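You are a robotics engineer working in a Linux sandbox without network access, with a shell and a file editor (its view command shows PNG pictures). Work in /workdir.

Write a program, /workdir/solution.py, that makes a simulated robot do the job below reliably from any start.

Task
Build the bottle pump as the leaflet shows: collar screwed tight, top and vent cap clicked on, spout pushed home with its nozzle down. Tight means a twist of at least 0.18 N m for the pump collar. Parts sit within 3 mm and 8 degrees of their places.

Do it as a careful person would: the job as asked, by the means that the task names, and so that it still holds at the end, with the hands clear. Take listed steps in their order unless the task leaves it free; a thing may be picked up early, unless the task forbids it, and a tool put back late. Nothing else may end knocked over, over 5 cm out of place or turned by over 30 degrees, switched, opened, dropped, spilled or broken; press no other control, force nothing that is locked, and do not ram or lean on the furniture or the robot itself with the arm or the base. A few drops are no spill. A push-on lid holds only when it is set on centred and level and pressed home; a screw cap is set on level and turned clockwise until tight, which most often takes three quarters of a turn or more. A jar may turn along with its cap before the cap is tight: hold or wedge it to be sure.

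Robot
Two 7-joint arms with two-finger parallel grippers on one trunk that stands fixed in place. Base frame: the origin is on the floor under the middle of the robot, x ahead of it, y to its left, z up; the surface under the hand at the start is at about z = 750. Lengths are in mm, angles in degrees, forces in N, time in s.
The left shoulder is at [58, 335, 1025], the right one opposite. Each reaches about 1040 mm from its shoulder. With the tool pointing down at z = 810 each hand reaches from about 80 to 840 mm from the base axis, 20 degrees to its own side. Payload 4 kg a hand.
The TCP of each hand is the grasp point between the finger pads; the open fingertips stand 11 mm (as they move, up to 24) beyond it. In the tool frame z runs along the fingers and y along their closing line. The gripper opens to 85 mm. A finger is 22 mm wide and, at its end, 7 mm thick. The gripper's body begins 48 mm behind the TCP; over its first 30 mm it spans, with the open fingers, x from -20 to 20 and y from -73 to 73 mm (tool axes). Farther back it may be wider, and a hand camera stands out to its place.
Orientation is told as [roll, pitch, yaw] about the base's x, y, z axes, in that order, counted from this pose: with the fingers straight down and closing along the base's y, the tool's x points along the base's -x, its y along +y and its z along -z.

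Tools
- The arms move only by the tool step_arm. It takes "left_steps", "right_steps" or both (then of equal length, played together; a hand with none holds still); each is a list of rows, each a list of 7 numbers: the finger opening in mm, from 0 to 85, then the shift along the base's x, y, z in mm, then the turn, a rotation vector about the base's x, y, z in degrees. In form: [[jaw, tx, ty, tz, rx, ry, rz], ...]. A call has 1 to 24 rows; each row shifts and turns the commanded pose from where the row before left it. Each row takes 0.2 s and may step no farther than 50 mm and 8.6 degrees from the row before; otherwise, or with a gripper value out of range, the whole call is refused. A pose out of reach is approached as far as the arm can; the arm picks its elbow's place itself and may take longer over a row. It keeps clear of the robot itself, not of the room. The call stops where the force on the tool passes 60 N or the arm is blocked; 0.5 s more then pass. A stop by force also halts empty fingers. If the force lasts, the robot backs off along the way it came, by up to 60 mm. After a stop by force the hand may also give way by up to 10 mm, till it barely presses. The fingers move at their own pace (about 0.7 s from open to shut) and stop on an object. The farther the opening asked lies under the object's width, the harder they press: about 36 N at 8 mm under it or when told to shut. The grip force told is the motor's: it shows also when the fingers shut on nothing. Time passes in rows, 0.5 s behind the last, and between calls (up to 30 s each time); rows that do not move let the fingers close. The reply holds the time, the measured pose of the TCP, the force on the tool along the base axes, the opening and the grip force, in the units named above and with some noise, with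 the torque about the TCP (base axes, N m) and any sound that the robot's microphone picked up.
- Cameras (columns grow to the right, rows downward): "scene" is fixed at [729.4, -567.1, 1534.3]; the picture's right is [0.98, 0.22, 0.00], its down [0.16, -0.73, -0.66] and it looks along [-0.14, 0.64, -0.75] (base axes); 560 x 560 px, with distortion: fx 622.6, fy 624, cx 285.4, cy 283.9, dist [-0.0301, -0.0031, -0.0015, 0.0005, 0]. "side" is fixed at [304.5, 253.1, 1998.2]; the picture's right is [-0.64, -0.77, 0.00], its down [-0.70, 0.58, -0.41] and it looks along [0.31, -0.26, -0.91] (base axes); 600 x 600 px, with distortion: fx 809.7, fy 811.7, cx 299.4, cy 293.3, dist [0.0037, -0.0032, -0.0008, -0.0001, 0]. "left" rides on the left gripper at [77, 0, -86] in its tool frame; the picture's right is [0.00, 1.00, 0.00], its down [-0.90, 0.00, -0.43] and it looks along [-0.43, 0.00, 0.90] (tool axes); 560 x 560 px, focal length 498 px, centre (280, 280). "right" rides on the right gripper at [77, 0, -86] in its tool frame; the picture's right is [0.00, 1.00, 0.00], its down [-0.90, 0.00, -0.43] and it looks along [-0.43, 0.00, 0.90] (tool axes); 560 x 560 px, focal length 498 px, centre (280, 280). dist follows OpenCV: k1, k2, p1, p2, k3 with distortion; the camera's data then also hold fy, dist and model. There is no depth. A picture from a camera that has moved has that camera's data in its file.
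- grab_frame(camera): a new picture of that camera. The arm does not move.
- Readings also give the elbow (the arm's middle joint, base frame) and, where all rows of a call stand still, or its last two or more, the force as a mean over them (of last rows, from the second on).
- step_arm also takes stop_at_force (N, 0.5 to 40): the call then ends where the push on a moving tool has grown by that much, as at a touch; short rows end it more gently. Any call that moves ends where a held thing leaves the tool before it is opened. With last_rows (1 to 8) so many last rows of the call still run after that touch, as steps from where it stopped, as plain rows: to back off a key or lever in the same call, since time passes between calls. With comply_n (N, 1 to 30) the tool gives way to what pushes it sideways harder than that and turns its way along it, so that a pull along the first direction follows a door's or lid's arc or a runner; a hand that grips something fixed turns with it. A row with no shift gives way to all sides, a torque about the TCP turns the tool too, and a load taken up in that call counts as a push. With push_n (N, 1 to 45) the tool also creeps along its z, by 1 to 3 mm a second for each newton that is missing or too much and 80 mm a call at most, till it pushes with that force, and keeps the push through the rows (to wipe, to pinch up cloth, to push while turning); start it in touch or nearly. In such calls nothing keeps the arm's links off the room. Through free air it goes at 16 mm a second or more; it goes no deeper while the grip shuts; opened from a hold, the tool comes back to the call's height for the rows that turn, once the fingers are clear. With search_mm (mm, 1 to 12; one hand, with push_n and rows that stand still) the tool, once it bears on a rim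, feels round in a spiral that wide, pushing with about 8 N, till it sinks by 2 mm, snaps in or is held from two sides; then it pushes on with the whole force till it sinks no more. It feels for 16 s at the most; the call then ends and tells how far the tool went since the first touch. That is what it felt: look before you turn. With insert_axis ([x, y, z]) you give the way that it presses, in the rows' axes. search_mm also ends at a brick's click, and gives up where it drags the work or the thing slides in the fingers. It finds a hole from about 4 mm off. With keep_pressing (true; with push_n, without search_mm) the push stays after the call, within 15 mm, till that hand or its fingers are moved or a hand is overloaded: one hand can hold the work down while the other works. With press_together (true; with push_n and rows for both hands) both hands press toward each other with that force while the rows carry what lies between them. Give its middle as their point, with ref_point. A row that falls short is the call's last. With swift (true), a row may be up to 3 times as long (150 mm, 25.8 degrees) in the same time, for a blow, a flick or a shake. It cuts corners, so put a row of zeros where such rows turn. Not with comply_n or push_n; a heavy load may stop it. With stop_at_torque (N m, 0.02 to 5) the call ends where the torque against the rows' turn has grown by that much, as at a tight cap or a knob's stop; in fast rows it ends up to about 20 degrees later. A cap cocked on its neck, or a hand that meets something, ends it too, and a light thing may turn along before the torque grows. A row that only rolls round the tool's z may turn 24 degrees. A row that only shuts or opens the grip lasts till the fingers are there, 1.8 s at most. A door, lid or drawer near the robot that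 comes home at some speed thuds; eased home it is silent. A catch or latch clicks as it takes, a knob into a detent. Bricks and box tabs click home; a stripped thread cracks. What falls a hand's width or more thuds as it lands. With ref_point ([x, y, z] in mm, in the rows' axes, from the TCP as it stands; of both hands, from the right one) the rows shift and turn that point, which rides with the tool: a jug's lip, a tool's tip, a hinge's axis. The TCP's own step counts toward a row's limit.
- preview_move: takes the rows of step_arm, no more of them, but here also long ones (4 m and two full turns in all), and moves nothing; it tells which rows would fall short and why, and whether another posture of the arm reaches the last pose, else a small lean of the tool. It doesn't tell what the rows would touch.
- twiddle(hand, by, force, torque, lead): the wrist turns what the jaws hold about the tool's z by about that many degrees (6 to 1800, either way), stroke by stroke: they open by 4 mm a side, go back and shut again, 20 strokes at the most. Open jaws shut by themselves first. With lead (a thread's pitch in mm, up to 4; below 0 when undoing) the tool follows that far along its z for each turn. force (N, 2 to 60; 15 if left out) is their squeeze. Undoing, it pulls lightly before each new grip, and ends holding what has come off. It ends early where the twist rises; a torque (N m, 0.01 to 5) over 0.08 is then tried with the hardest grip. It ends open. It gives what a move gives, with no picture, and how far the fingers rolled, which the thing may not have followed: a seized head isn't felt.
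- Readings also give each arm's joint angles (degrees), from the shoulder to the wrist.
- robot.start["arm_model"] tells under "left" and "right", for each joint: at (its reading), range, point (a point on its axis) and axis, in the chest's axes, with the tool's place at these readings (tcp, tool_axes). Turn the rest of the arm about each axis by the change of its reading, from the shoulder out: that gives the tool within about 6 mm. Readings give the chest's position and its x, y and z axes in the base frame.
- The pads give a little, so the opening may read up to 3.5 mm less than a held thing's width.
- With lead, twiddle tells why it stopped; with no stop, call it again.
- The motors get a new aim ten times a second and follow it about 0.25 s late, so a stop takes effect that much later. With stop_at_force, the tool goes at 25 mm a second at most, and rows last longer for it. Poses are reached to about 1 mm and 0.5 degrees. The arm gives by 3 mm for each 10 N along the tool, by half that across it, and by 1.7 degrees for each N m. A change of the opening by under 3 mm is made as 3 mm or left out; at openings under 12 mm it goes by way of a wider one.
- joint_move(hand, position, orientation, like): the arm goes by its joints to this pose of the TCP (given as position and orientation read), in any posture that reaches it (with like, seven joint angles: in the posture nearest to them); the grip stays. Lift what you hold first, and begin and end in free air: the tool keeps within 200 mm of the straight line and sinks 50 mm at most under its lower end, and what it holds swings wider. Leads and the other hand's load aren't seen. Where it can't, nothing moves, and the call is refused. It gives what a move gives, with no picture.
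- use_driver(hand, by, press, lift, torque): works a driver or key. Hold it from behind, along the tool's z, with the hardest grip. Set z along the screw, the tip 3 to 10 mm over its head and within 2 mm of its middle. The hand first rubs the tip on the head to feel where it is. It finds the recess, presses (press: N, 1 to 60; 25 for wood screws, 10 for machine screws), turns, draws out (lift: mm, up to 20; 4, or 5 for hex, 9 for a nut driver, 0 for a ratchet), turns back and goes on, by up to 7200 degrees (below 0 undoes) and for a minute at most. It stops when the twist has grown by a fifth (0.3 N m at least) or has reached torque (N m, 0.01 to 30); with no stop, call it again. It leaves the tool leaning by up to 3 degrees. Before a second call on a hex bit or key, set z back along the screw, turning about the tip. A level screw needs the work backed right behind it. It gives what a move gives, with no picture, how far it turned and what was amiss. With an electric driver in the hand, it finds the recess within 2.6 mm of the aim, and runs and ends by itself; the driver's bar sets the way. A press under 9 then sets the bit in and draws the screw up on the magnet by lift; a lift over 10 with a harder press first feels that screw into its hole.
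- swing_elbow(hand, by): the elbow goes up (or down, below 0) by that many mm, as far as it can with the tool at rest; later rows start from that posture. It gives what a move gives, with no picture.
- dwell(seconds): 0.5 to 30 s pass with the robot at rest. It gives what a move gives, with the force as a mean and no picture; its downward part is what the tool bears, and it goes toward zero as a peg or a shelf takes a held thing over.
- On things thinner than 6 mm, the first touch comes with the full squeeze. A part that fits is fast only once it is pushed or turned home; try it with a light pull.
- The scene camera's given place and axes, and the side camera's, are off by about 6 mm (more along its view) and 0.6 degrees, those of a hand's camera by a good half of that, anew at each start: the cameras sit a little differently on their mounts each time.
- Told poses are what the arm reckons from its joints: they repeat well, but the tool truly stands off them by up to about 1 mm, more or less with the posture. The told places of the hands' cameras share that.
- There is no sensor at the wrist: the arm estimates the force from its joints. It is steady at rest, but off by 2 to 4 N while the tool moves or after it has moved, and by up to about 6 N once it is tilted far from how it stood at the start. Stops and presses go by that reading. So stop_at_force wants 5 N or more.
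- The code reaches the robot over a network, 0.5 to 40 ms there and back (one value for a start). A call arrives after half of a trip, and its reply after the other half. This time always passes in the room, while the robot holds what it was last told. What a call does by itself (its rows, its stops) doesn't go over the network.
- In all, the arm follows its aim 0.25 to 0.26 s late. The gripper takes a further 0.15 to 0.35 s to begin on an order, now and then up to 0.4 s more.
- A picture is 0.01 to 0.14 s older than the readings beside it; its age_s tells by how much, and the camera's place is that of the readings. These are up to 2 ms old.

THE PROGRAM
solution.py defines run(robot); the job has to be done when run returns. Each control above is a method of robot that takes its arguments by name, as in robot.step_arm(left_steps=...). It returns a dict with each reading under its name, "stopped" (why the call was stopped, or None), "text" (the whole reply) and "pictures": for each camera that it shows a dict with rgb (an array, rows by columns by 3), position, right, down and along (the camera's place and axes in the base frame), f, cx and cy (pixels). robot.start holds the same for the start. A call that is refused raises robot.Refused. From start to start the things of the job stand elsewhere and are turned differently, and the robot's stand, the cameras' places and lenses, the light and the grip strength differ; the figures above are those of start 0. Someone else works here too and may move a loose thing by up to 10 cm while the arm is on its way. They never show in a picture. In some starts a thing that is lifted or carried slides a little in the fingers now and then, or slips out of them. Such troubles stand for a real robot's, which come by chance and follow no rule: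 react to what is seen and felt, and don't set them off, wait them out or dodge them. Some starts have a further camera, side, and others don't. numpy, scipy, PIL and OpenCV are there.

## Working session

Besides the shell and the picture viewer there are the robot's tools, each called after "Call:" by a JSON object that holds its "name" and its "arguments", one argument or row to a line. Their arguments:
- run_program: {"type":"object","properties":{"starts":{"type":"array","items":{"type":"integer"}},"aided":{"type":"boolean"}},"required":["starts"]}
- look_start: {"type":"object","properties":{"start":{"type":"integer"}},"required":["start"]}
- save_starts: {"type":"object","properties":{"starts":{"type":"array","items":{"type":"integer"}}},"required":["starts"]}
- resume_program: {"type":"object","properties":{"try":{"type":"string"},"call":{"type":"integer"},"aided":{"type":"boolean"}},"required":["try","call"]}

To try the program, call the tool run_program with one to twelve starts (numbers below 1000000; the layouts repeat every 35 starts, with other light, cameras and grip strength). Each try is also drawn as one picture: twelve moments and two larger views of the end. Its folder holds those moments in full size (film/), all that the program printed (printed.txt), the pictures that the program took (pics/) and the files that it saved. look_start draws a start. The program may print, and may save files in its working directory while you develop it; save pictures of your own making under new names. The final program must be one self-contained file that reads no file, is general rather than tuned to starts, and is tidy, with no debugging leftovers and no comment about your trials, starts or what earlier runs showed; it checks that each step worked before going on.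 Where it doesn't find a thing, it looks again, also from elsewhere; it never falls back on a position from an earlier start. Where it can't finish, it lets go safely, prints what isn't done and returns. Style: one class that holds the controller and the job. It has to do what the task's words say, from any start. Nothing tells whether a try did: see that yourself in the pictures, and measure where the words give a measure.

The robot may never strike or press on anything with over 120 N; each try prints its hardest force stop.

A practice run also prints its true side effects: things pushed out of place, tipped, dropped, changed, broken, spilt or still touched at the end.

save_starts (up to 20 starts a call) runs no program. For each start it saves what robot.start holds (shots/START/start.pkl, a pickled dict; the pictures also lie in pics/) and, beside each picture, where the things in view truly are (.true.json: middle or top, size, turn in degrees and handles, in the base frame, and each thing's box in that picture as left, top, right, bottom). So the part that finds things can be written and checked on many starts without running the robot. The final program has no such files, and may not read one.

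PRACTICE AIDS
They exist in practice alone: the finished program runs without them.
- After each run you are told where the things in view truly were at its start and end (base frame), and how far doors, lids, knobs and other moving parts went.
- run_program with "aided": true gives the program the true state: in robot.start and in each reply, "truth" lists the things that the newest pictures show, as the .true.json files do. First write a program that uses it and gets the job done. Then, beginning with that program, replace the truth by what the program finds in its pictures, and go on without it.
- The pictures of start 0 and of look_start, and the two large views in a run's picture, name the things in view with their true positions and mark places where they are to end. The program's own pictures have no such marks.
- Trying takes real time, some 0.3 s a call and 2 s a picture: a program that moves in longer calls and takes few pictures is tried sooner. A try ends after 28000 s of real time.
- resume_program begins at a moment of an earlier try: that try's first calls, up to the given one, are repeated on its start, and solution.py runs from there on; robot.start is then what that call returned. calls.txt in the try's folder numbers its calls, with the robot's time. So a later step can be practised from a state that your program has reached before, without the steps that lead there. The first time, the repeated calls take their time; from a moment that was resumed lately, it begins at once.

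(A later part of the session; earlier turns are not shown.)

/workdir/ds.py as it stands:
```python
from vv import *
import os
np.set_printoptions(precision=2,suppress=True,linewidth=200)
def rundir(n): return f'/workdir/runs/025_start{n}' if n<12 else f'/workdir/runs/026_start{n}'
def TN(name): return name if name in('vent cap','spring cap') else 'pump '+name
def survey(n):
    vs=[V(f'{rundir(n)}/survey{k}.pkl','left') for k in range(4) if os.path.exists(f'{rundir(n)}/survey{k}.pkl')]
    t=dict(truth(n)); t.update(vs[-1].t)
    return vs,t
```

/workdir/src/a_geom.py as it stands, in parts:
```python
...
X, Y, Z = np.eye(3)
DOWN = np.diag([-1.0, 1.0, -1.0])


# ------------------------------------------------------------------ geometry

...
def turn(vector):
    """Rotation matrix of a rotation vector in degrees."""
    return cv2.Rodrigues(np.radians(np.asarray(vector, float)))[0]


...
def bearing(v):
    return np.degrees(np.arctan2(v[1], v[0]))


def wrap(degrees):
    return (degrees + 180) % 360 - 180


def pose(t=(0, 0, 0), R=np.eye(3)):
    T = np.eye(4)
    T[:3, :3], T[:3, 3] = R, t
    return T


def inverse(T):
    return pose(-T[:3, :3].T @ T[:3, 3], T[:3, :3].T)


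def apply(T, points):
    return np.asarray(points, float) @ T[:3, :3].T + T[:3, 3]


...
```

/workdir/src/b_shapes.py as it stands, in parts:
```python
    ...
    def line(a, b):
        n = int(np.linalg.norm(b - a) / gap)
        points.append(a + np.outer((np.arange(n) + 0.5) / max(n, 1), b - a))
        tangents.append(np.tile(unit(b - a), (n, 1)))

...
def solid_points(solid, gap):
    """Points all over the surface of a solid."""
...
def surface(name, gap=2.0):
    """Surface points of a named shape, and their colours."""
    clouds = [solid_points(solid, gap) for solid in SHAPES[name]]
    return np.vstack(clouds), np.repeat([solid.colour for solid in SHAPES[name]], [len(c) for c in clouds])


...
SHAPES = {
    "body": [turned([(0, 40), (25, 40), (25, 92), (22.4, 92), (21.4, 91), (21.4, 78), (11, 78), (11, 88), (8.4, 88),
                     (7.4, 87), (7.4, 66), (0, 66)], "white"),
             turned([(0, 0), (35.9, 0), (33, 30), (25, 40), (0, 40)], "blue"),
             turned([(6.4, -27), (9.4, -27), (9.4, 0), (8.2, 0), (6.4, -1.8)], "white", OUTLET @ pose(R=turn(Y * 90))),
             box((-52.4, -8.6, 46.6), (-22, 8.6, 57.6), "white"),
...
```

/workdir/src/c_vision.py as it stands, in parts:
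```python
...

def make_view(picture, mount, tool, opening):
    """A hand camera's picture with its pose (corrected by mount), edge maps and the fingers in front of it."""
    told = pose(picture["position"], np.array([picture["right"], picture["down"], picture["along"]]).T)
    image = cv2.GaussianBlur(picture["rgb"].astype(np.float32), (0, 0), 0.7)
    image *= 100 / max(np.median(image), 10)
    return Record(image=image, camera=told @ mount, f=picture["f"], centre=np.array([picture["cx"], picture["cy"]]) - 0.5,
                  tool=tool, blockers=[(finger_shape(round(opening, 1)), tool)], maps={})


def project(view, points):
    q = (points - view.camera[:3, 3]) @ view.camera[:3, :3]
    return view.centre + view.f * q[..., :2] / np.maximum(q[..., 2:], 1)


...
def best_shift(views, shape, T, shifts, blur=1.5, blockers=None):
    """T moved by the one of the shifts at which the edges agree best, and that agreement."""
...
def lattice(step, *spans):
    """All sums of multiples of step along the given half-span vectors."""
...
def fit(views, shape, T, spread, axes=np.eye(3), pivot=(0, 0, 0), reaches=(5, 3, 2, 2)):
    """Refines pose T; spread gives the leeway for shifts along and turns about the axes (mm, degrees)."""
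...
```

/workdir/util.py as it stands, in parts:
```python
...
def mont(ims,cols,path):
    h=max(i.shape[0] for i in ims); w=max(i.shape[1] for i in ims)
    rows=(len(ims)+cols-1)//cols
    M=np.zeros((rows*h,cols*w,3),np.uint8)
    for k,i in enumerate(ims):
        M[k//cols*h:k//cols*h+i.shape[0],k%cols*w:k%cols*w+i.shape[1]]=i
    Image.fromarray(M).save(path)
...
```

View /workdir/v/a.png

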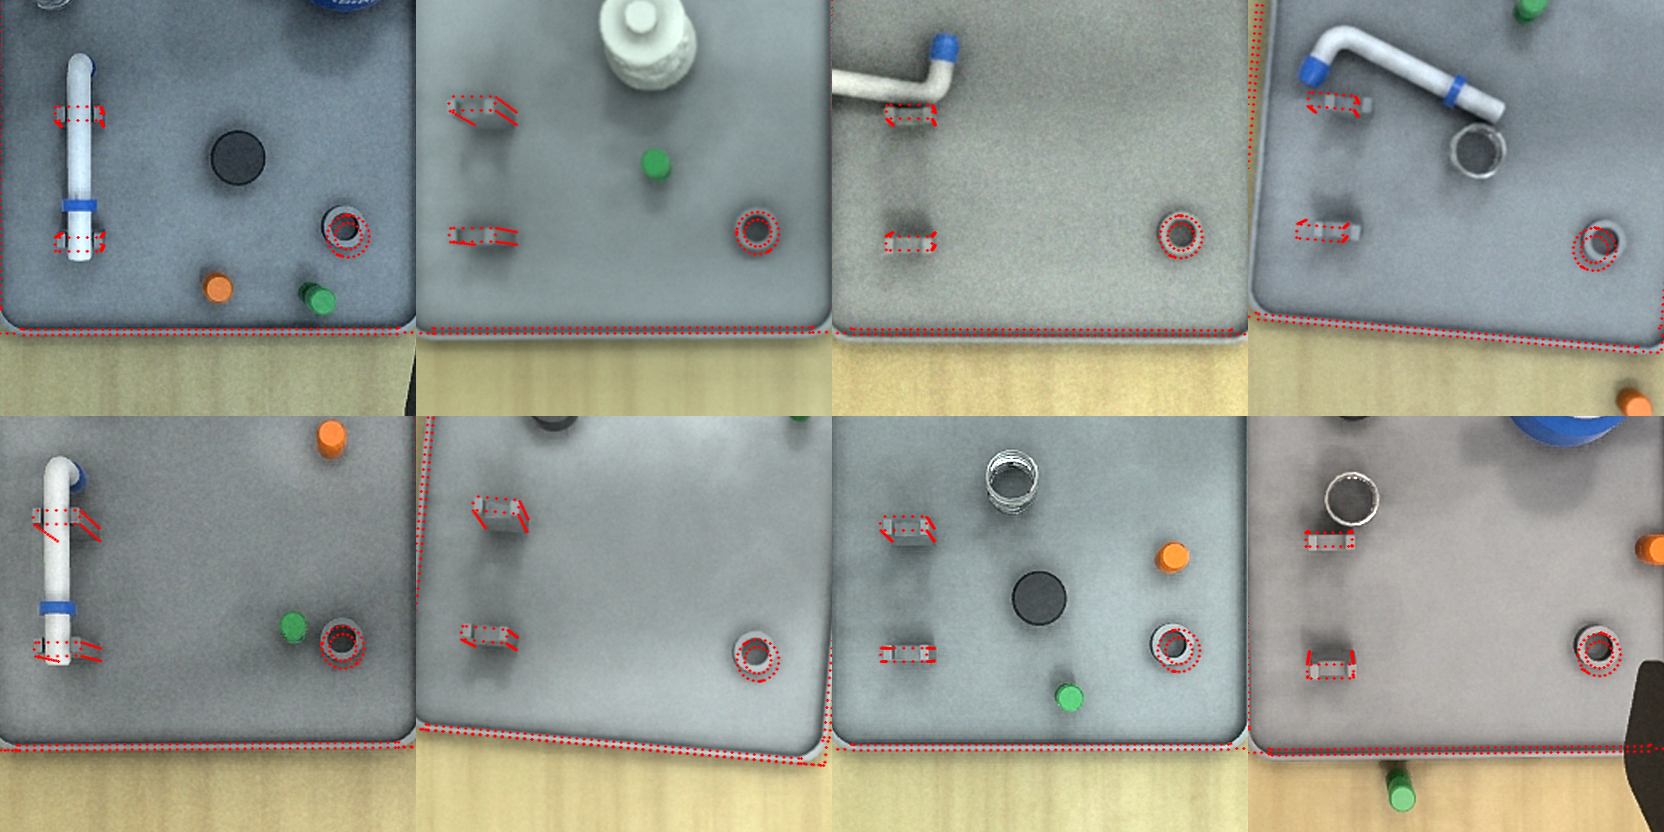

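```bash
cd /workdir; cat > src/d_find.py <<'E'
# ------------------------------------------------------------ finding things

TINTS = {"grey": (-0.05, 0.01), "wood": (0.05, -0.28), "orange": (0.53, -0.67), "green": (-0.68, -0.44), "blue": (-0.41, 0.49)}


def colour_map(view, colour):
    """From 0 to 1: how well each pixel suits a colour. "open" marks what the fingers leave in sight."""
    if colour not in view.maps:
        level = np.log(view.image + 8)
        tint = level[..., ::2] - level[..., 1:2]
        few, plain = tint[::8, ::8].reshape(-1, 1, 2), np.array([TINTS["grey"], TINTS["wood"]])
        cast = np.zeros(2)
        for _ in range(3):
            nearest = np.argmin(((few - cast - plain) ** 2).sum(2), 1)
            cast = np.median(few[:, 0] - plain[nearest], axis=0)
        odds = {name: np.exp(-((tint - np.float32(cast + t)) ** 2).sum(2) / 0.04) + 1e-20 for name, t in TINTS.items()}
        total = sum(odds.values())
        maps = {name: odd / total for name, odd in odds.items()}
        light = level[..., 2] - np.median(level[..., 2])
        maps["white"] = maps["grey"] * np.clip(light / 0.45, 0, 1)
        maps["dark"] = (maps["grey"] + maps["wood"]) * np.clip(-light / 0.55, 0, 1)
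        size = int(1.6 * view.f / max(view.camera[2, 3] - view.table - 40, 60)) * 2 + 3
        disc = cv2.getStructuringElement(cv2.MORPH_ELLIPSE, (size, size))
        thin = cv2.morphologyEx(level[..., 1], cv2.MORPH_CLOSE, disc) - cv2.morphologyEx(level[..., 1], cv2.MORPH_OPEN, disc)
        maps["wire"] = (maps["grey"] + maps["wood"]) * np.clip((thin - np.median(thin)) / 0.25, 0, 1)
        maps["open"] = np.ones(light.shape, np.float32)
        for solid in view.blockers[0][0]:
            corners = project(view, apply(view.tool, solid_points(solid, 999)))
            cv2.fillConvexPoly(maps["open"], cv2.convexHull(corners.astype(np.int32)), 0)
        maps["open"] = cv2.erode(maps["open"], np.ones((25, 25)))
        view.maps.update(maps)
    return view.maps[colour]


class Plan:
    """The colours of several views, merged on level grids over a patch of the table."""

    def __init__(self, views, low, high, cell):
        self.views, self.low, self.cell, self.layers = views, np.array(low, float), cell, {}
        self.size = tuple(int(n) for n in (np.array(high) - low) / cell + 1)

    def layer(self, colour, height):
        if (colour, height) not in self.layers:
            total, count = 0, 0
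            for view in self.views:
                K = np.array([[view.f, 0, view.centre[0]], [0, view.f, view.centre[1]], [0, 0, 1]])
                H = K @ inverse(view.camera)[:3] @ [[self.cell, 0, self.low[0]], [0, self.cell, self.low[1]], [0, 0, height], [0, 0, 1]]
                values, seen = (cv2.warpPerspective(colour_map(view, key), H, self.size, flags=cv2.INTER_LINEAR | cv2.WARP_INVERSE_MAP)
                                for key in (colour, "open"))
                seen *= H[2, 0] * np.arange(self.size[0]) + H[2, 1] * np.arange(self.size[1])[:, None] + H[2, 2] > 0
                total, count = total + values * seen, count + seen
            self.layers[colour, height] = total / np.maximum(count, 0.5)
        return self.layers[colour, height]

    def match(self, points, colours, floor):
        """For each place of the points' origin: how much more their colours show on them than around them."""
        reach = int(np.abs(points[:, :2]).max() / self.cell) + 6
        cells = np.round(points[:, :2] / self.cell).astype(int) + reach
        order = np.argsort(points[:, 2])
        uppermost = np.full((2 * reach + 1,) * 2, -1)
        uppermost[cells[order, 1], cells[order, 0]] = order
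        scores = []
        for colour in sorted(set(colours)):
            mask = (uppermost >= 0) & (colours[uppermost] == colour)
            if mask.sum() > 3:
                distance = cv2.distanceTransform(np.uint8(~mask), cv2.DIST_L2, 3)
                halo = (distance > 1.5) & (distance < 4.5)
                height = 5 * round((floor + points[uppermost[mask], 2].mean()) / 5)
                kernel = np.float32(mask / mask.sum() - halo / halo.sum())
                scores.append(cv2.filter2D(self.layer(colour, height), -1, kernel, borderType=cv2.BORDER_CONSTANT))
        return np.mean(scores, axis=0)

    def candidates(self, points, colours, attitudes, floor, count, peaks=2):
        """The best (score, pose) pairs for the points resting on the floor in one of the attitudes."""
        found = []
        for R in attitudes:
            turned_points = points @ R.T
            foot = np.r_[(turned_points.min(0) + turned_points.max(0))[:2] / 2, turned_points[:, 2].min()]
            score = self.match(turned_points - foot, colours, floor)
            for _ in range(peaks):
                _, best, _, at = cv2.minMaxLoc(score)
                found.append((best, pose(np.r_[self.low + self.cell * np.array(at), floor] - foot, R)))
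                cv2.circle(score, at, int(12 / self.cell), -1, -1)
        return sorted(found, key=lambda pair: -pair[0])[:count]


def attitudes(name, fallen):
    """The ways in which a part may rest: as it was laid out, or else fallen over."""
    round_about = [turn(Z * yaw) for yaw in range(0, 360, 10)]
    if name == "spout":
        return [R @ turn(X * roll) for R in round_about for roll in (0, 60, 95, 120, -60, -95, -120)]
    if fallen:
        return [turn(X * 180)] + [R @ turn(Y * 90) for R in round_about[::2]]
    return round_about if name == "body" else [np.eye(3)]


def middle(name):
    points = surface(name)[0]
    return (points.min(0) + points.max(0)) / 2


def refine(views, name, T, slack=4.0):
    """The pose near T that suits the edges best, and how well they bear it out."""
    shape, blur = SHAPES[name], 1.5
    shifts = lattice(slack / 4, X * slack, Y * slack)
    phases = range(0, 360, 45) if name == "spring" else [0]
    T, _ = max((best_shift(views, shape, T @ pose(R=turn(Z * phase)), shifts, blur) for phase in phases), key=lambda pair: pair[1])
    return fit(views, shape, T, [3, 3, 3, 4, 4, 6], pivot=middle(name), reaches=(5, 4, 3, 2, 2))


def find_part(plan, name, fallen=False):
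    """The likeliest (merit, pose) of a part within the plan."""
    results = []
    for score, T in plan.candidates(*surface(name), attitudes(name, fallen), plan.views[0].table + 3, 5, 5 if name == "spring" else 2):
        T, support = refine(plan.views, name, T)
        results.append((score * support, T, score, support))
    return sorted(results, key=lambda pair: -pair[0])
E
sed -i 's/def make_view(picture, mount, tool, opening):/def make_view(picture, mount, tool, opening, table=750.0):/; s/tool=tool, blockers=\[(finger_shape/tool=tool, table=table, blockers=[(finger_shape/' src/c_vision.py
cat > /tmp/m.py <<'E'
from ds import *
rows=[]
for n in (0,7,12):
    vs,t=survey(n); pl=Plan(vs,(350,-380),(950,560),2.5)
    ims=[]
    for c,h in (('grey',755),('white',790),('blue',775),('dark',770),('wire',790),('orange',770),('green',780)):
        ims.append(np.dstack([np.uint8(pl.layer(c,h)*255)]*3))
    rows+=ims
mont(rows,7,'v/a.png')
E
./py /tmp/m.py
```

```text
(no output)
```

View /workdir/v/a.png

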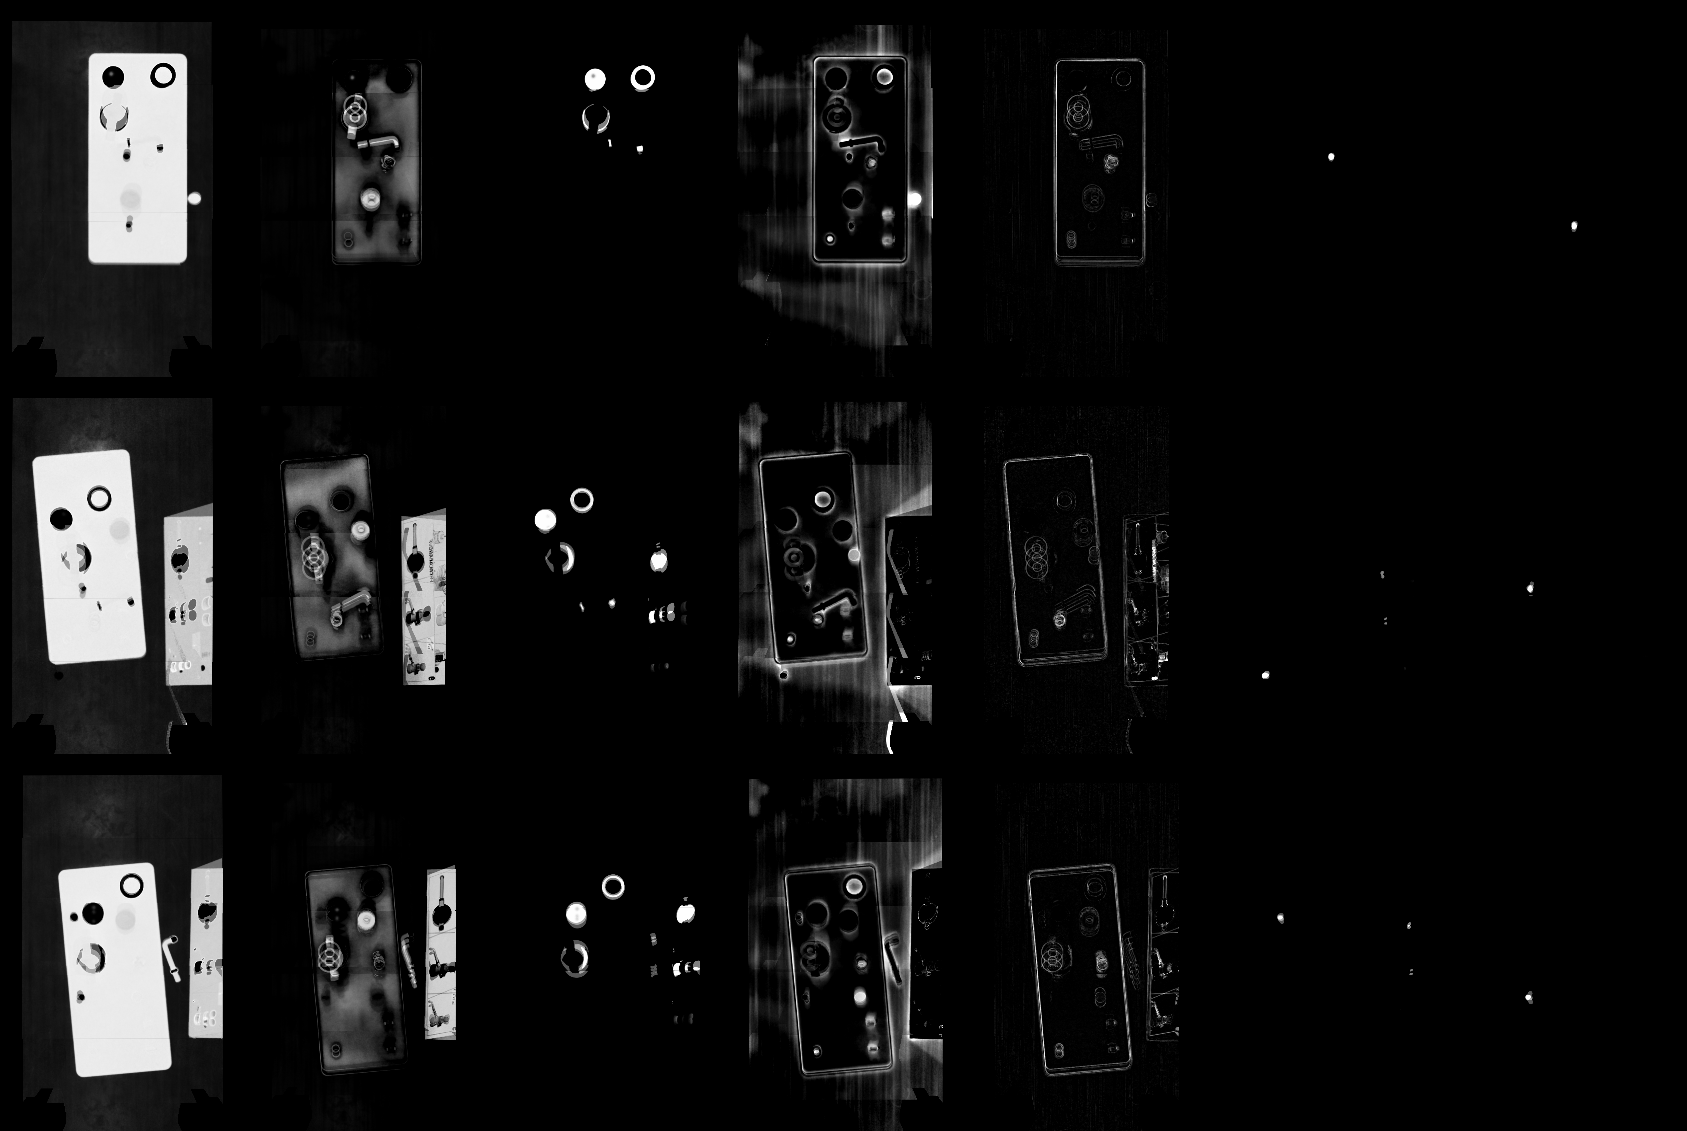

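```bash
cd /workdir; cat > ev1.py <<'E'
from ds import *
import time,sys
names=['body','vent cap','valve','spring','spring cap','bellows','collar','top','spout']
tt={n:0 for n in names}
for n in (map(int,sys.argv[1:]) if len(sys.argv)>1 else range(24)):
    vs,t=survey(n); pl=Plan(vs,(350,-380),(950,560),2.5); line=[]
    for name in names:
        t0=time.time(); r=find_part(pl,name); tt[name]+=time.time()-t0
        c=np.array(t[TN(name)]['centre']); e=[np.linalg.norm((apply(x[1],middle(name))-c)[:2]) for x in r]
        good=[x for x,d in zip(r,e) if d<10]; bad=[x for x,d in zip(r,e) if d>=10]
        line.append(('!' if e[0]>=10 else ' ')+(f'{good[0][2]*100:2.0f}x{good[0][3]*100:2.0f}' if good else '  -  ')+'/'+(f'{bad[0][2]*100:2.0f}x{bad[0][3]*100:2.0f}' if bad else '  -  '))
    print(f'{n:2d}',' '.join(line),flush=True)
print({k:round(v,1) for k,v in tt.items()})
E
time ./py ev1.py
```

```text
 0  37x71/  -    80x66/  -    77x60/  -    24x53/14x20  67x51/47x27  52x65/34x38  94x63/33x50  92x80/  -    61x80/  -  
 1  31x79/  -    71x81/  -    73x74/32x37  25x70/42x34  66x85/55x39  52x74/  -    85x76/30x47  88x86/63x44  53x78/34x38
 2  36x73/  -    71x72/  -    65x69/  -    19x62/15x32  70x76/75x42  47x68/  -    95x68/39x43  90x79/  -    51x59/  -  
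 3  32x69/  -    88x68/24x52  76x59/  -    30x58/19x38  48x73/48x43  45x70/42x23  93x54/45x41  96x74/68x38  56x72/  -  
 4  30x75/  -    82x76/  -    71x72/  -    36x63/11x26  88x78/51x36  56x69/  -    92x67/34x42  92x83/  -    56x64/  -  
 5  27x79/  -    84x86/  -    71x77/  -    27x58/26x38  79x81/65x39  52x75/  -    91x71/34x43  91x86/  -    45x79/  -  
 6  36x78/  -    83x72/  -    86x57/  -    43x66/31x32  66x80/52x48  54x72/39x23  95x68/43x46  96x76/65x46  60x82/  -  
 7  33x62/  -    85x76/24x36  71x63/26x39  32x61/21x27  46x69/42x38  50x63/  -    82x63/38x35  92x76/65x34  53x69/  -  
 8  36x75/  -    76x74/  -    74x71/  -    28x61/14x20  75x60/  -    51x71/  -    93x68/30x46  91x83/  -    49x64/39x52
 9  32x79/  -    74x77/  -    79x72/  -    49x71/18x39  49x67/42x46  54x72/  -    94x73/36x51  93x85/  -    46x73/36x36
10  34x76/  -    85x83/27x50  68x77/23x47  26x57/20x43  62x79/56x43  49x75/46x33  87x73/41x58  94x87/  -    59x76/  -  
11  35x78/  -    81x81/20x38  71x69/  -    30x71/16x53 !  -  /72x49  50x73/45x33  91x70/32x43  93x84/  -    49x71/39x38
12  32x73/  -    66x77/30x34  61x65/21x28  24x65/19x32  66x76/52x33  50x67/  -    82x65/30x45  82x74/69x37  46x67/41x19
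13  34x75/  -    81x69/25x46  67x67/24x38 !  -  /15x50  56x78/67x50  50x73/  -    88x71/35x48  90x78/74x50  56x77/41x28
14  32x72/  -    76x68/25x41  75x70/  -    37x67/18x40  60x69/69x35  53x71/  -    90x74/38x40  95x81/70x43  51x79/  -  
15  34x78/  -    69x69/31x46  61x75/  -    33x73/26x36  67x81/50x35  41x74/35x24  65x73/26x28  81x81/74x41  44x64/40x26
16  38x76/  -    84x78/34x52  76x72/  -    31x67/24x36  74x77/73x39  49x70/38x17  95x75/37x39  94x84/76x53  42x70/38x41
17  33x73/  -    78x82/31x34  65x75/27x30  37x74/23x35  80x81/64x32  38x71/38x29  86x70/29x37  90x80/70x35  55x79/42x36
18  34x78/  -    88x67/25x30  77x75/  -    44x72/30x36  67x84/52x38  46x76/34x18  87x77/41x41  93x84/  -    47x84/  -  
19  32x75/  -    70x70/  -    70x76/28x48  33x71/34x29  60x83/58x40  48x71/41x32  84x71/33x41  90x82/64x42  47x79/  -  
20  37x66/  -    80x63/  -    79x51/  -    42x65/14x31  76x64/43x38  50x59/37x29  89x64/36x43  93x76/74x44  40x46/38x32
21  37x59/  -    88x62/26x39  70x75/  -    52x71/29x35  69x72/  -    48x57/  -    84x64/40x37  92x56/60x40  56x60/  -  
22  26x75/  -    80x58/  -    63x62/24x41 !  -  /44x37 !  -  /55x35  41x75/38x22  83x70/30x28  88x81/67x45  56x79/37x36
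23  39x74/  -    77x73/  -    68x69/  -    30x65/16x31  47x61/43x45  48x72/33x19  89x70/32x41  91x81/  -    61x80/  -  
{'body': 69.3, 'vent cap': 3.2, 'valve': 4.5, 'spring': 27.2, 'spring cap': 3.7, 'bellows': 8.6, 'collar': 5.7, 'top': 3.3, 'spout': 91.5}
real	3m38.969s
user	3m16.125s
sys	0m0.412s
```

```bash
cd /workdir; cat > /tmp/m.py <<'E'
from ds import *
ims=[]
for n,name in ((11,'spring cap'),(22,'spring cap'),(13,'spring'),(22,'spring'),(2,'spring'),(20,'spout')):
    vs,t=survey(n); c=np.array(t[TN(name)]['centre']); print(n,t[TN(name)])
    vs=sorted(vs,key=lambda v:np.linalg.norm(project(v,c)-280))[:2]
    for v in vs:
        o=project(v,c)-70; ims.append(cv2.warpAffine(br(v.rgb),np.array([[2,0,-o[0]*2],[0,2,-o[1]*2]]),(280,280),flags=cv2.INTER_CUBIC))
mont(ims,6,'v/a.png')
E
./py /tmp/m.py
```

```text
11 {'name': 'spring cap', 'centre': [789.0, 5.0, 758.0], 'size': [30.0, 30.0, 16.0], 'yaw': 161.0, 'tilt': 0, 'foot_top_z': [750.0, 766.0]}
22 {'name': 'spring cap', 'centre': [736.0, 273.0, 758.0], 'size': [30.0, 30.0, 16.0], 'yaw': -19.0, 'tilt': 0, 'foot_top_z': [750.0, 766.0]}
13 {'name': 'pump spring', 'centre': [782.0, -13.0, 770.0], 'size': [29.0, 29.0, 40.0], 'yaw': 79.0, 'tilt': 0, 'foot_top_z': [750.0, 790.0]}
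22 {'name': 'pump spring', 'centre': [729.0, 121.0, 770.0], 'size': [29.0, 29.0, 40.0], 'yaw': 174.0, 'tilt': 0, 'foot_top_z': [750.0, 790.0]}
2 {'name': 'pump spring', 'centre': [726.0, 16.0, 775.0], 'size': [29.0, 29.0, 40.0], 'yaw': -93.0, 'tilt': 0, 'foot_top_z': [755.0, 795.0]}
20 {'name': 'pump spout', 'centre': [739.0, 209.0, 781.0], 'size': [110.0, 18.0, 43.0], 'yaw': -100.0, 'tilt': 0, 'foot_top_z': [759.0, 802.0]}
```

View /workdir/v/a.png

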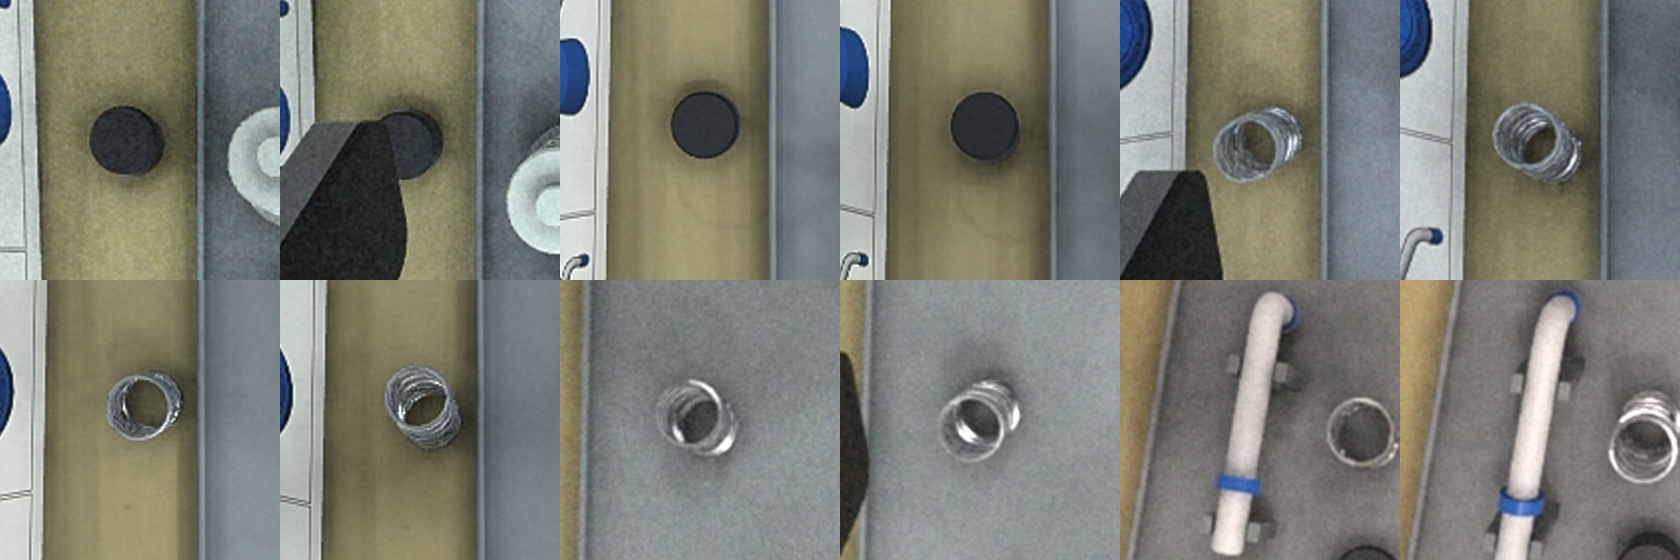

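```bash
cd /workdir; python3 - <<'E'
s=open('src/d_find.py').read()
s=s.replace('maps["dark"] = (maps["grey"] + maps["wood"]) * np.clip(-light / 0.55, 0, 1)','maps["dark"] = maps["grey"] * np.clip(-light / 0.55, 0, 1)')
s=s.replace('view.camera[2, 3] - view.table - 40','view.camera[2, 3] - TABLE - 40')
s=s.replace('cv2.morphologyEx(level[..., 1], cv2.MORPH_CLOSE, disc) - cv2.morphologyEx(level[..., 1], cv2.MORPH_OPEN, disc)','cv2.morphologyEx(level[..., 2], cv2.MORPH_CLOSE, disc) - cv2.morphologyEx(level[..., 2], cv2.MORPH_OPEN, disc)')
i=s.index('class Plan:')
s=s[:i]+'''def colour_layer(views, grid, colour, height):
    """A colour map merged from several views on a level grid."""
    total, count = 0, 0
    for view in views:
        K = np.array([[view.f, 0, view.centre[0]], [0, view.f, view.centre[1]], [0, 0, 1]])
        H = K @ inverse(view.camera)[:3] @ [[grid.cell, 0, grid.low[0]], [0, grid.cell, grid.low[1]], [0, 0, height], [0, 0, 1]]
        values, seen = (cv2.warpPerspective(colour_map(view, key), H, grid.size, flags=cv2.INTER_LINEAR | cv2.WARP_INVERSE_MAP)
                        for key in (colour, "open"))
        seen *= H[2, 0] * np.arange(grid.size[0]) + H[2, 1] * np.arange(grid.size[1])[:, None] + H[2, 2] > 0
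        total, count = total + values * seen, count + seen
    return total / np.maximum(count, 0.5)


def make_grid(low, high, cell):
    return Record(low=np.array(low, float), cell=cell, size=tuple(int(n) for n in (np.array(high) - low) / cell + 1))


def cells_of(grid, points):
    """Row and column indices of the points, held within the grid."""
    cells = np.clip(np.round((points[:, :2] - grid.low) / grid.cell).astype(int), 0, np.array(grid.size) - 1)
    return cells[:, 1], cells[:, 0]


def colour_kernels(points, colours, cell):
    """Seen from above: each colour, its mean height, and a kernel that weighs its patches against their surroundings."""
    reach = (int(np.abs(points[:, :2]).max() / cell) + 6) * cell
    grid = make_grid((-reach, -reach), (reach + 0.1, reach + 0.1), cell)
    order = np.argsort(points[:, 2])
    uppermost = np.full(grid.size, -1)
    uppermost[cells_of(grid, points[order])] = order
    for colour in np.unique(colours):
        patch = (uppermost >= 0) & (colours[uppermost] == colour)
        if patch.sum() > 3:
            distance = cv2.distanceTransform(np.uint8(~patch), cv2.DIST_L2, 3)
            halo = (distance > 1.5) & (distance < 4.5)
            yield colour, points[uppermost[patch], 2].mean(), np.float32(patch / patch.sum() - halo / halo.sum())


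def colour_matches(views, grid, cloud, attitudes, taken, peaks):
    """(score, pose) pairs, best first, for coloured points resting on the table in one of the attitudes.

    Nothing is looked for where there are taken points.
    """
    blocked = np.zeros(grid.size[::-1], np.uint8)
    blocked[cells_of(grid, taken)] = 1
    free = cv2.dilate(blocked, np.ones((3, 3))) == 0
    layer = lru_cache(None)(lambda colour, height: colour_layer(views, grid, colour, height))
    found = []
    for R in attitudes:
        points = cloud[0] @ R.T
        foot = np.r_[(points.min(0) + points.max(0))[:2] / 2, points[:, 2].min() - TABLE - 2]
        score = free * np.mean([cv2.filter2D(layer(colour, 5 * round(height / 5)), -1, kernel, borderType=cv2.BORDER_CONSTANT)
                                for colour, height, kernel in colour_kernels(points - foot, cloud[1], grid.cell)], axis=0)
        for _ in range(peaks):
            _, best, _, at = cv2.minMaxLoc(score)
            found.append((best, pose(np.r_[grid.low + grid.cell * np.array(at), 0] - foot, R)))
            cv2.circle(score, at, int(12 / grid.cell), -1, -1)
    return sorted(found, key=lambda pair: -pair[0])


def cloud_of(places, gap=2.0):
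    """Surface points of the things at their places."""
    return np.vstack([np.zeros((0, 3))] + [apply(T, surface(name, gap)[0]) for name, T in places.items()])


def middle(name):
    points = surface(name)[0]
    return (points.min(0) + points.max(0)) / 2


def refine(views, name, T, slack=4.0):
    """The pose near T that suits the edges best, and how well they bear it out."""
    shape, shifts = SHAPES[name], lattice(slack / 4, X * slack, Y * slack)
    phases = range(0, 360, 45) if name == "spring" else [0]
    T, _ = max((best_shift(views, shape, T @ pose(R=turn(Z * phase)), shifts) for phase in phases), key=lambda pair: pair[1])
    return fit(views, shape, T, [3, 3, 3, 4, 4, 6], pivot=middle(name), reaches=(5, 4, 3, 2, 2))


def find_furniture(views):
    """The places of the tray and of the leaflet, as far as the views show them."""
    grid, places = make_grid(*WORKSPACE, 5), {}
    score, T = colour_matches(views, grid, surface("tray", 4.5), [turn(Z * yaw) for yaw in range(0, 180, 2)], cloud_of({}), 1)[0]
    if score > 0.4:
        T, _ = fit(views, SHAPES["tray"][1:5], T, [4, 4, 2, 0, 0, 1], reaches=(6, 4, 3))
        ends = [best_shift(views, SHAPES["tray"][5:], T @ pose(R=turn(Z * yaw)), lattice(1, X * 5, Y * 5)) for yaw in (0, 180)]
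        places["tray"] = max(ends, key=lambda pair: pair[1])[0]
    strips = lattice(4, X * 208, Y * 18)
    colours = np.where(strips[:, 1] > 0, "grey", "wood")
    near_tray = np.vstack([cloud_of(places, 4.5) + shift for shift in lattice(20, X * 20, Y * 20)])
    score2, T = colour_matches(views, grid, (strips, colours), [turn(Z * yaw) for yaw in range(-130, -49, 2)], near_tray, 1)[0]
    if score2 > 0.25:
        places["leaflet"] = fit(views, SHAPES["leaflet"], T, [4, 4, 1, 0, 0, 1], reaches=(6, 4, 3))[0]
    places["_"] = score, score2
    return places


def attitudes(name, fallen):
    """The ways in which a part may rest: standing, or else fallen over."""
    round_about = [turn(Z * yaw) for yaw in range(0, 360, 10)]
    if name == "spout":
        return [R @ turn(X * roll) for R in round_about for roll in (0, 60, 95, 120, -60, -95, -120)]
    if fallen:
        return [turn(X * 180)] + [R @ turn(Y * 90) for R in round_about[::2]]
    return round_about if name == "body" else [np.eye(3)]


def find_part(views, grid, name, others, fallen=False):
    """The likeliest (merit, pose) of a part on the grid, away from the other things."""
    taken = cloud_of({key: T for key, T in others.items() if key != "tray"})
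    matches = colour_matches(views, grid, surface(name), attitudes(name, fallen), taken, 4)
    results = []
    for score, T in matches[:4]:
        if score > 0.5 * matches[0][0] or not results:
            T, support = refine(views, name, T)
            results.append((np.sqrt(max(score, 0)) * support ** 2, T, score, support))
    return sorted(results, key=lambda pair: -pair[0])
'''
open('src/d_find.py','w').write(s)
s=open('src/c_vision.py').read()
s=s.replace(', opening, table=750.0)',', opening)').replace('table=table, ','')
open('src/c_vision.py','w').write(s)
s=open('src/a_geom.py').read()
s=s.replace('DOWN = np.diag([-1.0, 1.0, -1.0])\n','DOWN = np.diag([-1.0, 1.0, -1.0])\nTABLE = 750.2\nWORKSPACE = ((200, -550), (1000, 650))\n')
open('src/a_geom.py','w').write(s)
E
cat > ev1.py <<'E'
from ds import *
import time,sys
cv2.setNumThreads(1)
names=['body','top','collar','bellows','valve','vent cap','spout','spring cap','spring']
tt={n:0 for n in names+['f']}
for n in map(int,sys.argv[1:]):
    vs,t=survey(n); g=make_grid(*WORKSPACE,2.5); line=[]
    t0=time.time(); pl=find_furniture(vs); sc=pl.pop('_'); tt['f']+=time.time()-t0
    tr=t['pump kit tray']; lf=t['pump leaflet']
    line.append(f"T{sc[0]*100:.0f} {np.linalg.norm(pl['tray'][:2,3]-tr['centre'][:2]):.0f} {wrap(bearing(pl['tray'][:3,0])-tr['yaw']):.0f} L{sc[1]*100:.0f}"+(" %3.0f %3.0f"%tuple(apply(pl['leaflet'],[0,96.5,0])[:2]-lf['centre'][:2]) if 'leaflet' in pl else f" ({lf['centre'][0]-96.5})"))
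    for name in names:
        t0=time.time(); r=find_part(vs,g,name,pl); tt[name]+=time.time()-t0; pl[name]=r[0][1]
        c=np.array(t[TN(name)]['centre']); e=[np.linalg.norm((apply(x[1],middle(name))-c)[:2]) for x in r]
        good=[x for x,d in zip(r,e) if d<10]; bad=[x for x,d in zip(r,e) if d>=10]
        line.append(('!' if e[0]>=10 else ' ')+(f'{good[0][0]*100:2.0f}' if good else ' -')+'/'+(f'{bad[0][0]*100:2.0f}' if bad else '- '))
    print(f'{n:2d}',' '.join(line[1:]),line[0],flush=True)
print({k:round(v,1) for k,v in tt.items()})
E
export OMP_NUM_THREADS=1 OPENBLAS_NUM_THREADS=1; time (./py ev1.py $(seq 0 11) > /tmp/o1 2>&1 & ./py ev1.py $(seq 12 23) > /tmp/o2 2>&1; wait); cat /tmp/o1 /tmp/o2
```

```text
 0  31/-   62/13  38/-   31/ 9  31/-   38/-   50/-   22/11  15/ 2 T76 5 0 L24 (877.5)
 1  35/-   68/16  53/-   39/-   47/-   56/-   44/-   57/11  30/ 8 T75 5 0 L30  -1 163
 2  32/-   60/-   45/-   31/-   39/-   44/-   24/-   46/16  16/ 4 T74 3 0 L41   1  -1
 3  21/-   54/-   28/-   33/-   21/-   41/-   38/-   45/12  17/ 4 T77 0 -0 L36   5  -2
 4  31/-   67/-   43/-   35/-   44/-   52/-   29/15  55/ 9  25/-  T76 3 -0 L29  -7 -200
 5  32/-   70/-   47/-   40/-   50/-   68/-   40/-   57/12  19/ 4 T77 3 0 L24 (885.5)
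 6  36/-   56/-   46/-   38/-   30/-   44/-   51/-   38/16  28/-  T78 5 0 L36   4  -5
 7  22/-   55/-   36/-   28/-   34/-   54/-   35/-   33/ 9  22/-  T75 8 0 L33  -8   2
 8  34/-   65/-   45/-   36/-   44/-   48/-   30/-   31/ 8  20/ 5 T76 5 -0 L25 -10 100
 9  35/-   69/-   50/-   39/-   45/-   48/-   30/ 7  40/12  35/-  T77 4 -0 L24 (880.5)
10  34/-   73/-   48/-   40/ 3  49/-   65/-   44/-   46/14  17/10 T78 2 -0 L34   3   1
11  36/-   69/13  48/-   37/ 6  41/-   59/-   35/ 4  43/21  31/-  T77 4 -0 L38   7  -9
{'body': 26.8, 'top': 2.8, 'collar': 1.4, 'bellows': 8.2, 'valve': 1.2, 'vent cap': 1.0, 'spout': 65.4, 'spring cap': 3.2, 'spring': 7.0, 'f': 20.9}
12  30/-   50/-   38/-   32/-   33/-   49/-   30/ 3  46/ 7  21/ 4 T72 5 0 L36  -1  -0
13  33/-   59/-   46/-   37/-   37/-   44/-   45/-   44/20  17/ 3 T75 3 -0 L33   1   1
14  30/-   63/-   50/-   37/-   42/-   41/-   44/-   41/ 9  29/-  T72 8 -0 L35   4  -8
15  36/-   59/-   43/-   35/-   44/-   43/-   28/-   53/ 8  32/-  T74 2 0 L31  -0   4
16  36/-   68/-   55/-   34/ 3  45/-   53/-   29/ 7  49/12  27/ 4 T78 2 -0 L35   3  -1
17  31/-   60/-   46/-   31/-   46/-   59/-   46/10  57/10  37/-  T74 6 -0 L35   4  -3
18  35/-   67/-   56/-   40/-   49/-   42/-   49/-   56/10  36/ 3 T76 2 -0 L40   2   0
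19  32/-   64/-   46/-   35/-   49/-   42/-   45/-   51/11  32/ 4 T75 3 0 L35  -2   4
20  27/-   54/-   38/-   24/-   21/-   34/-   14/ 5  34/10  27/-  T75 2 -0 L36   5  -2
21  21/-   30/-   37/-   22/-   47/-   33/-   27/-   42/ 9  38/-  T76 2 0 L30   1   3
22  29/-   62/-   45/-   36/ 4  32/-   30/-   47/-   43/17  19/13 T74 11 0 L35  -3  -6
23  34/-   62/-   47/-   36/ 2  39/-   47/-   49/-   32/12  24/ 4 T75 2 -0 L49   1  -2
{'body': 26.9, 'top': 3.5, 'collar': 1.6, 'bellows': 8.1, 'valve': 1.3, 'vent cap': 0.9, 'spout': 65.8, 'spring cap': 3.5, 'spring': 5.6, 'f': 21.3}
real	2m20.578s
user	4m24.566s
sys	0m0.656s
```

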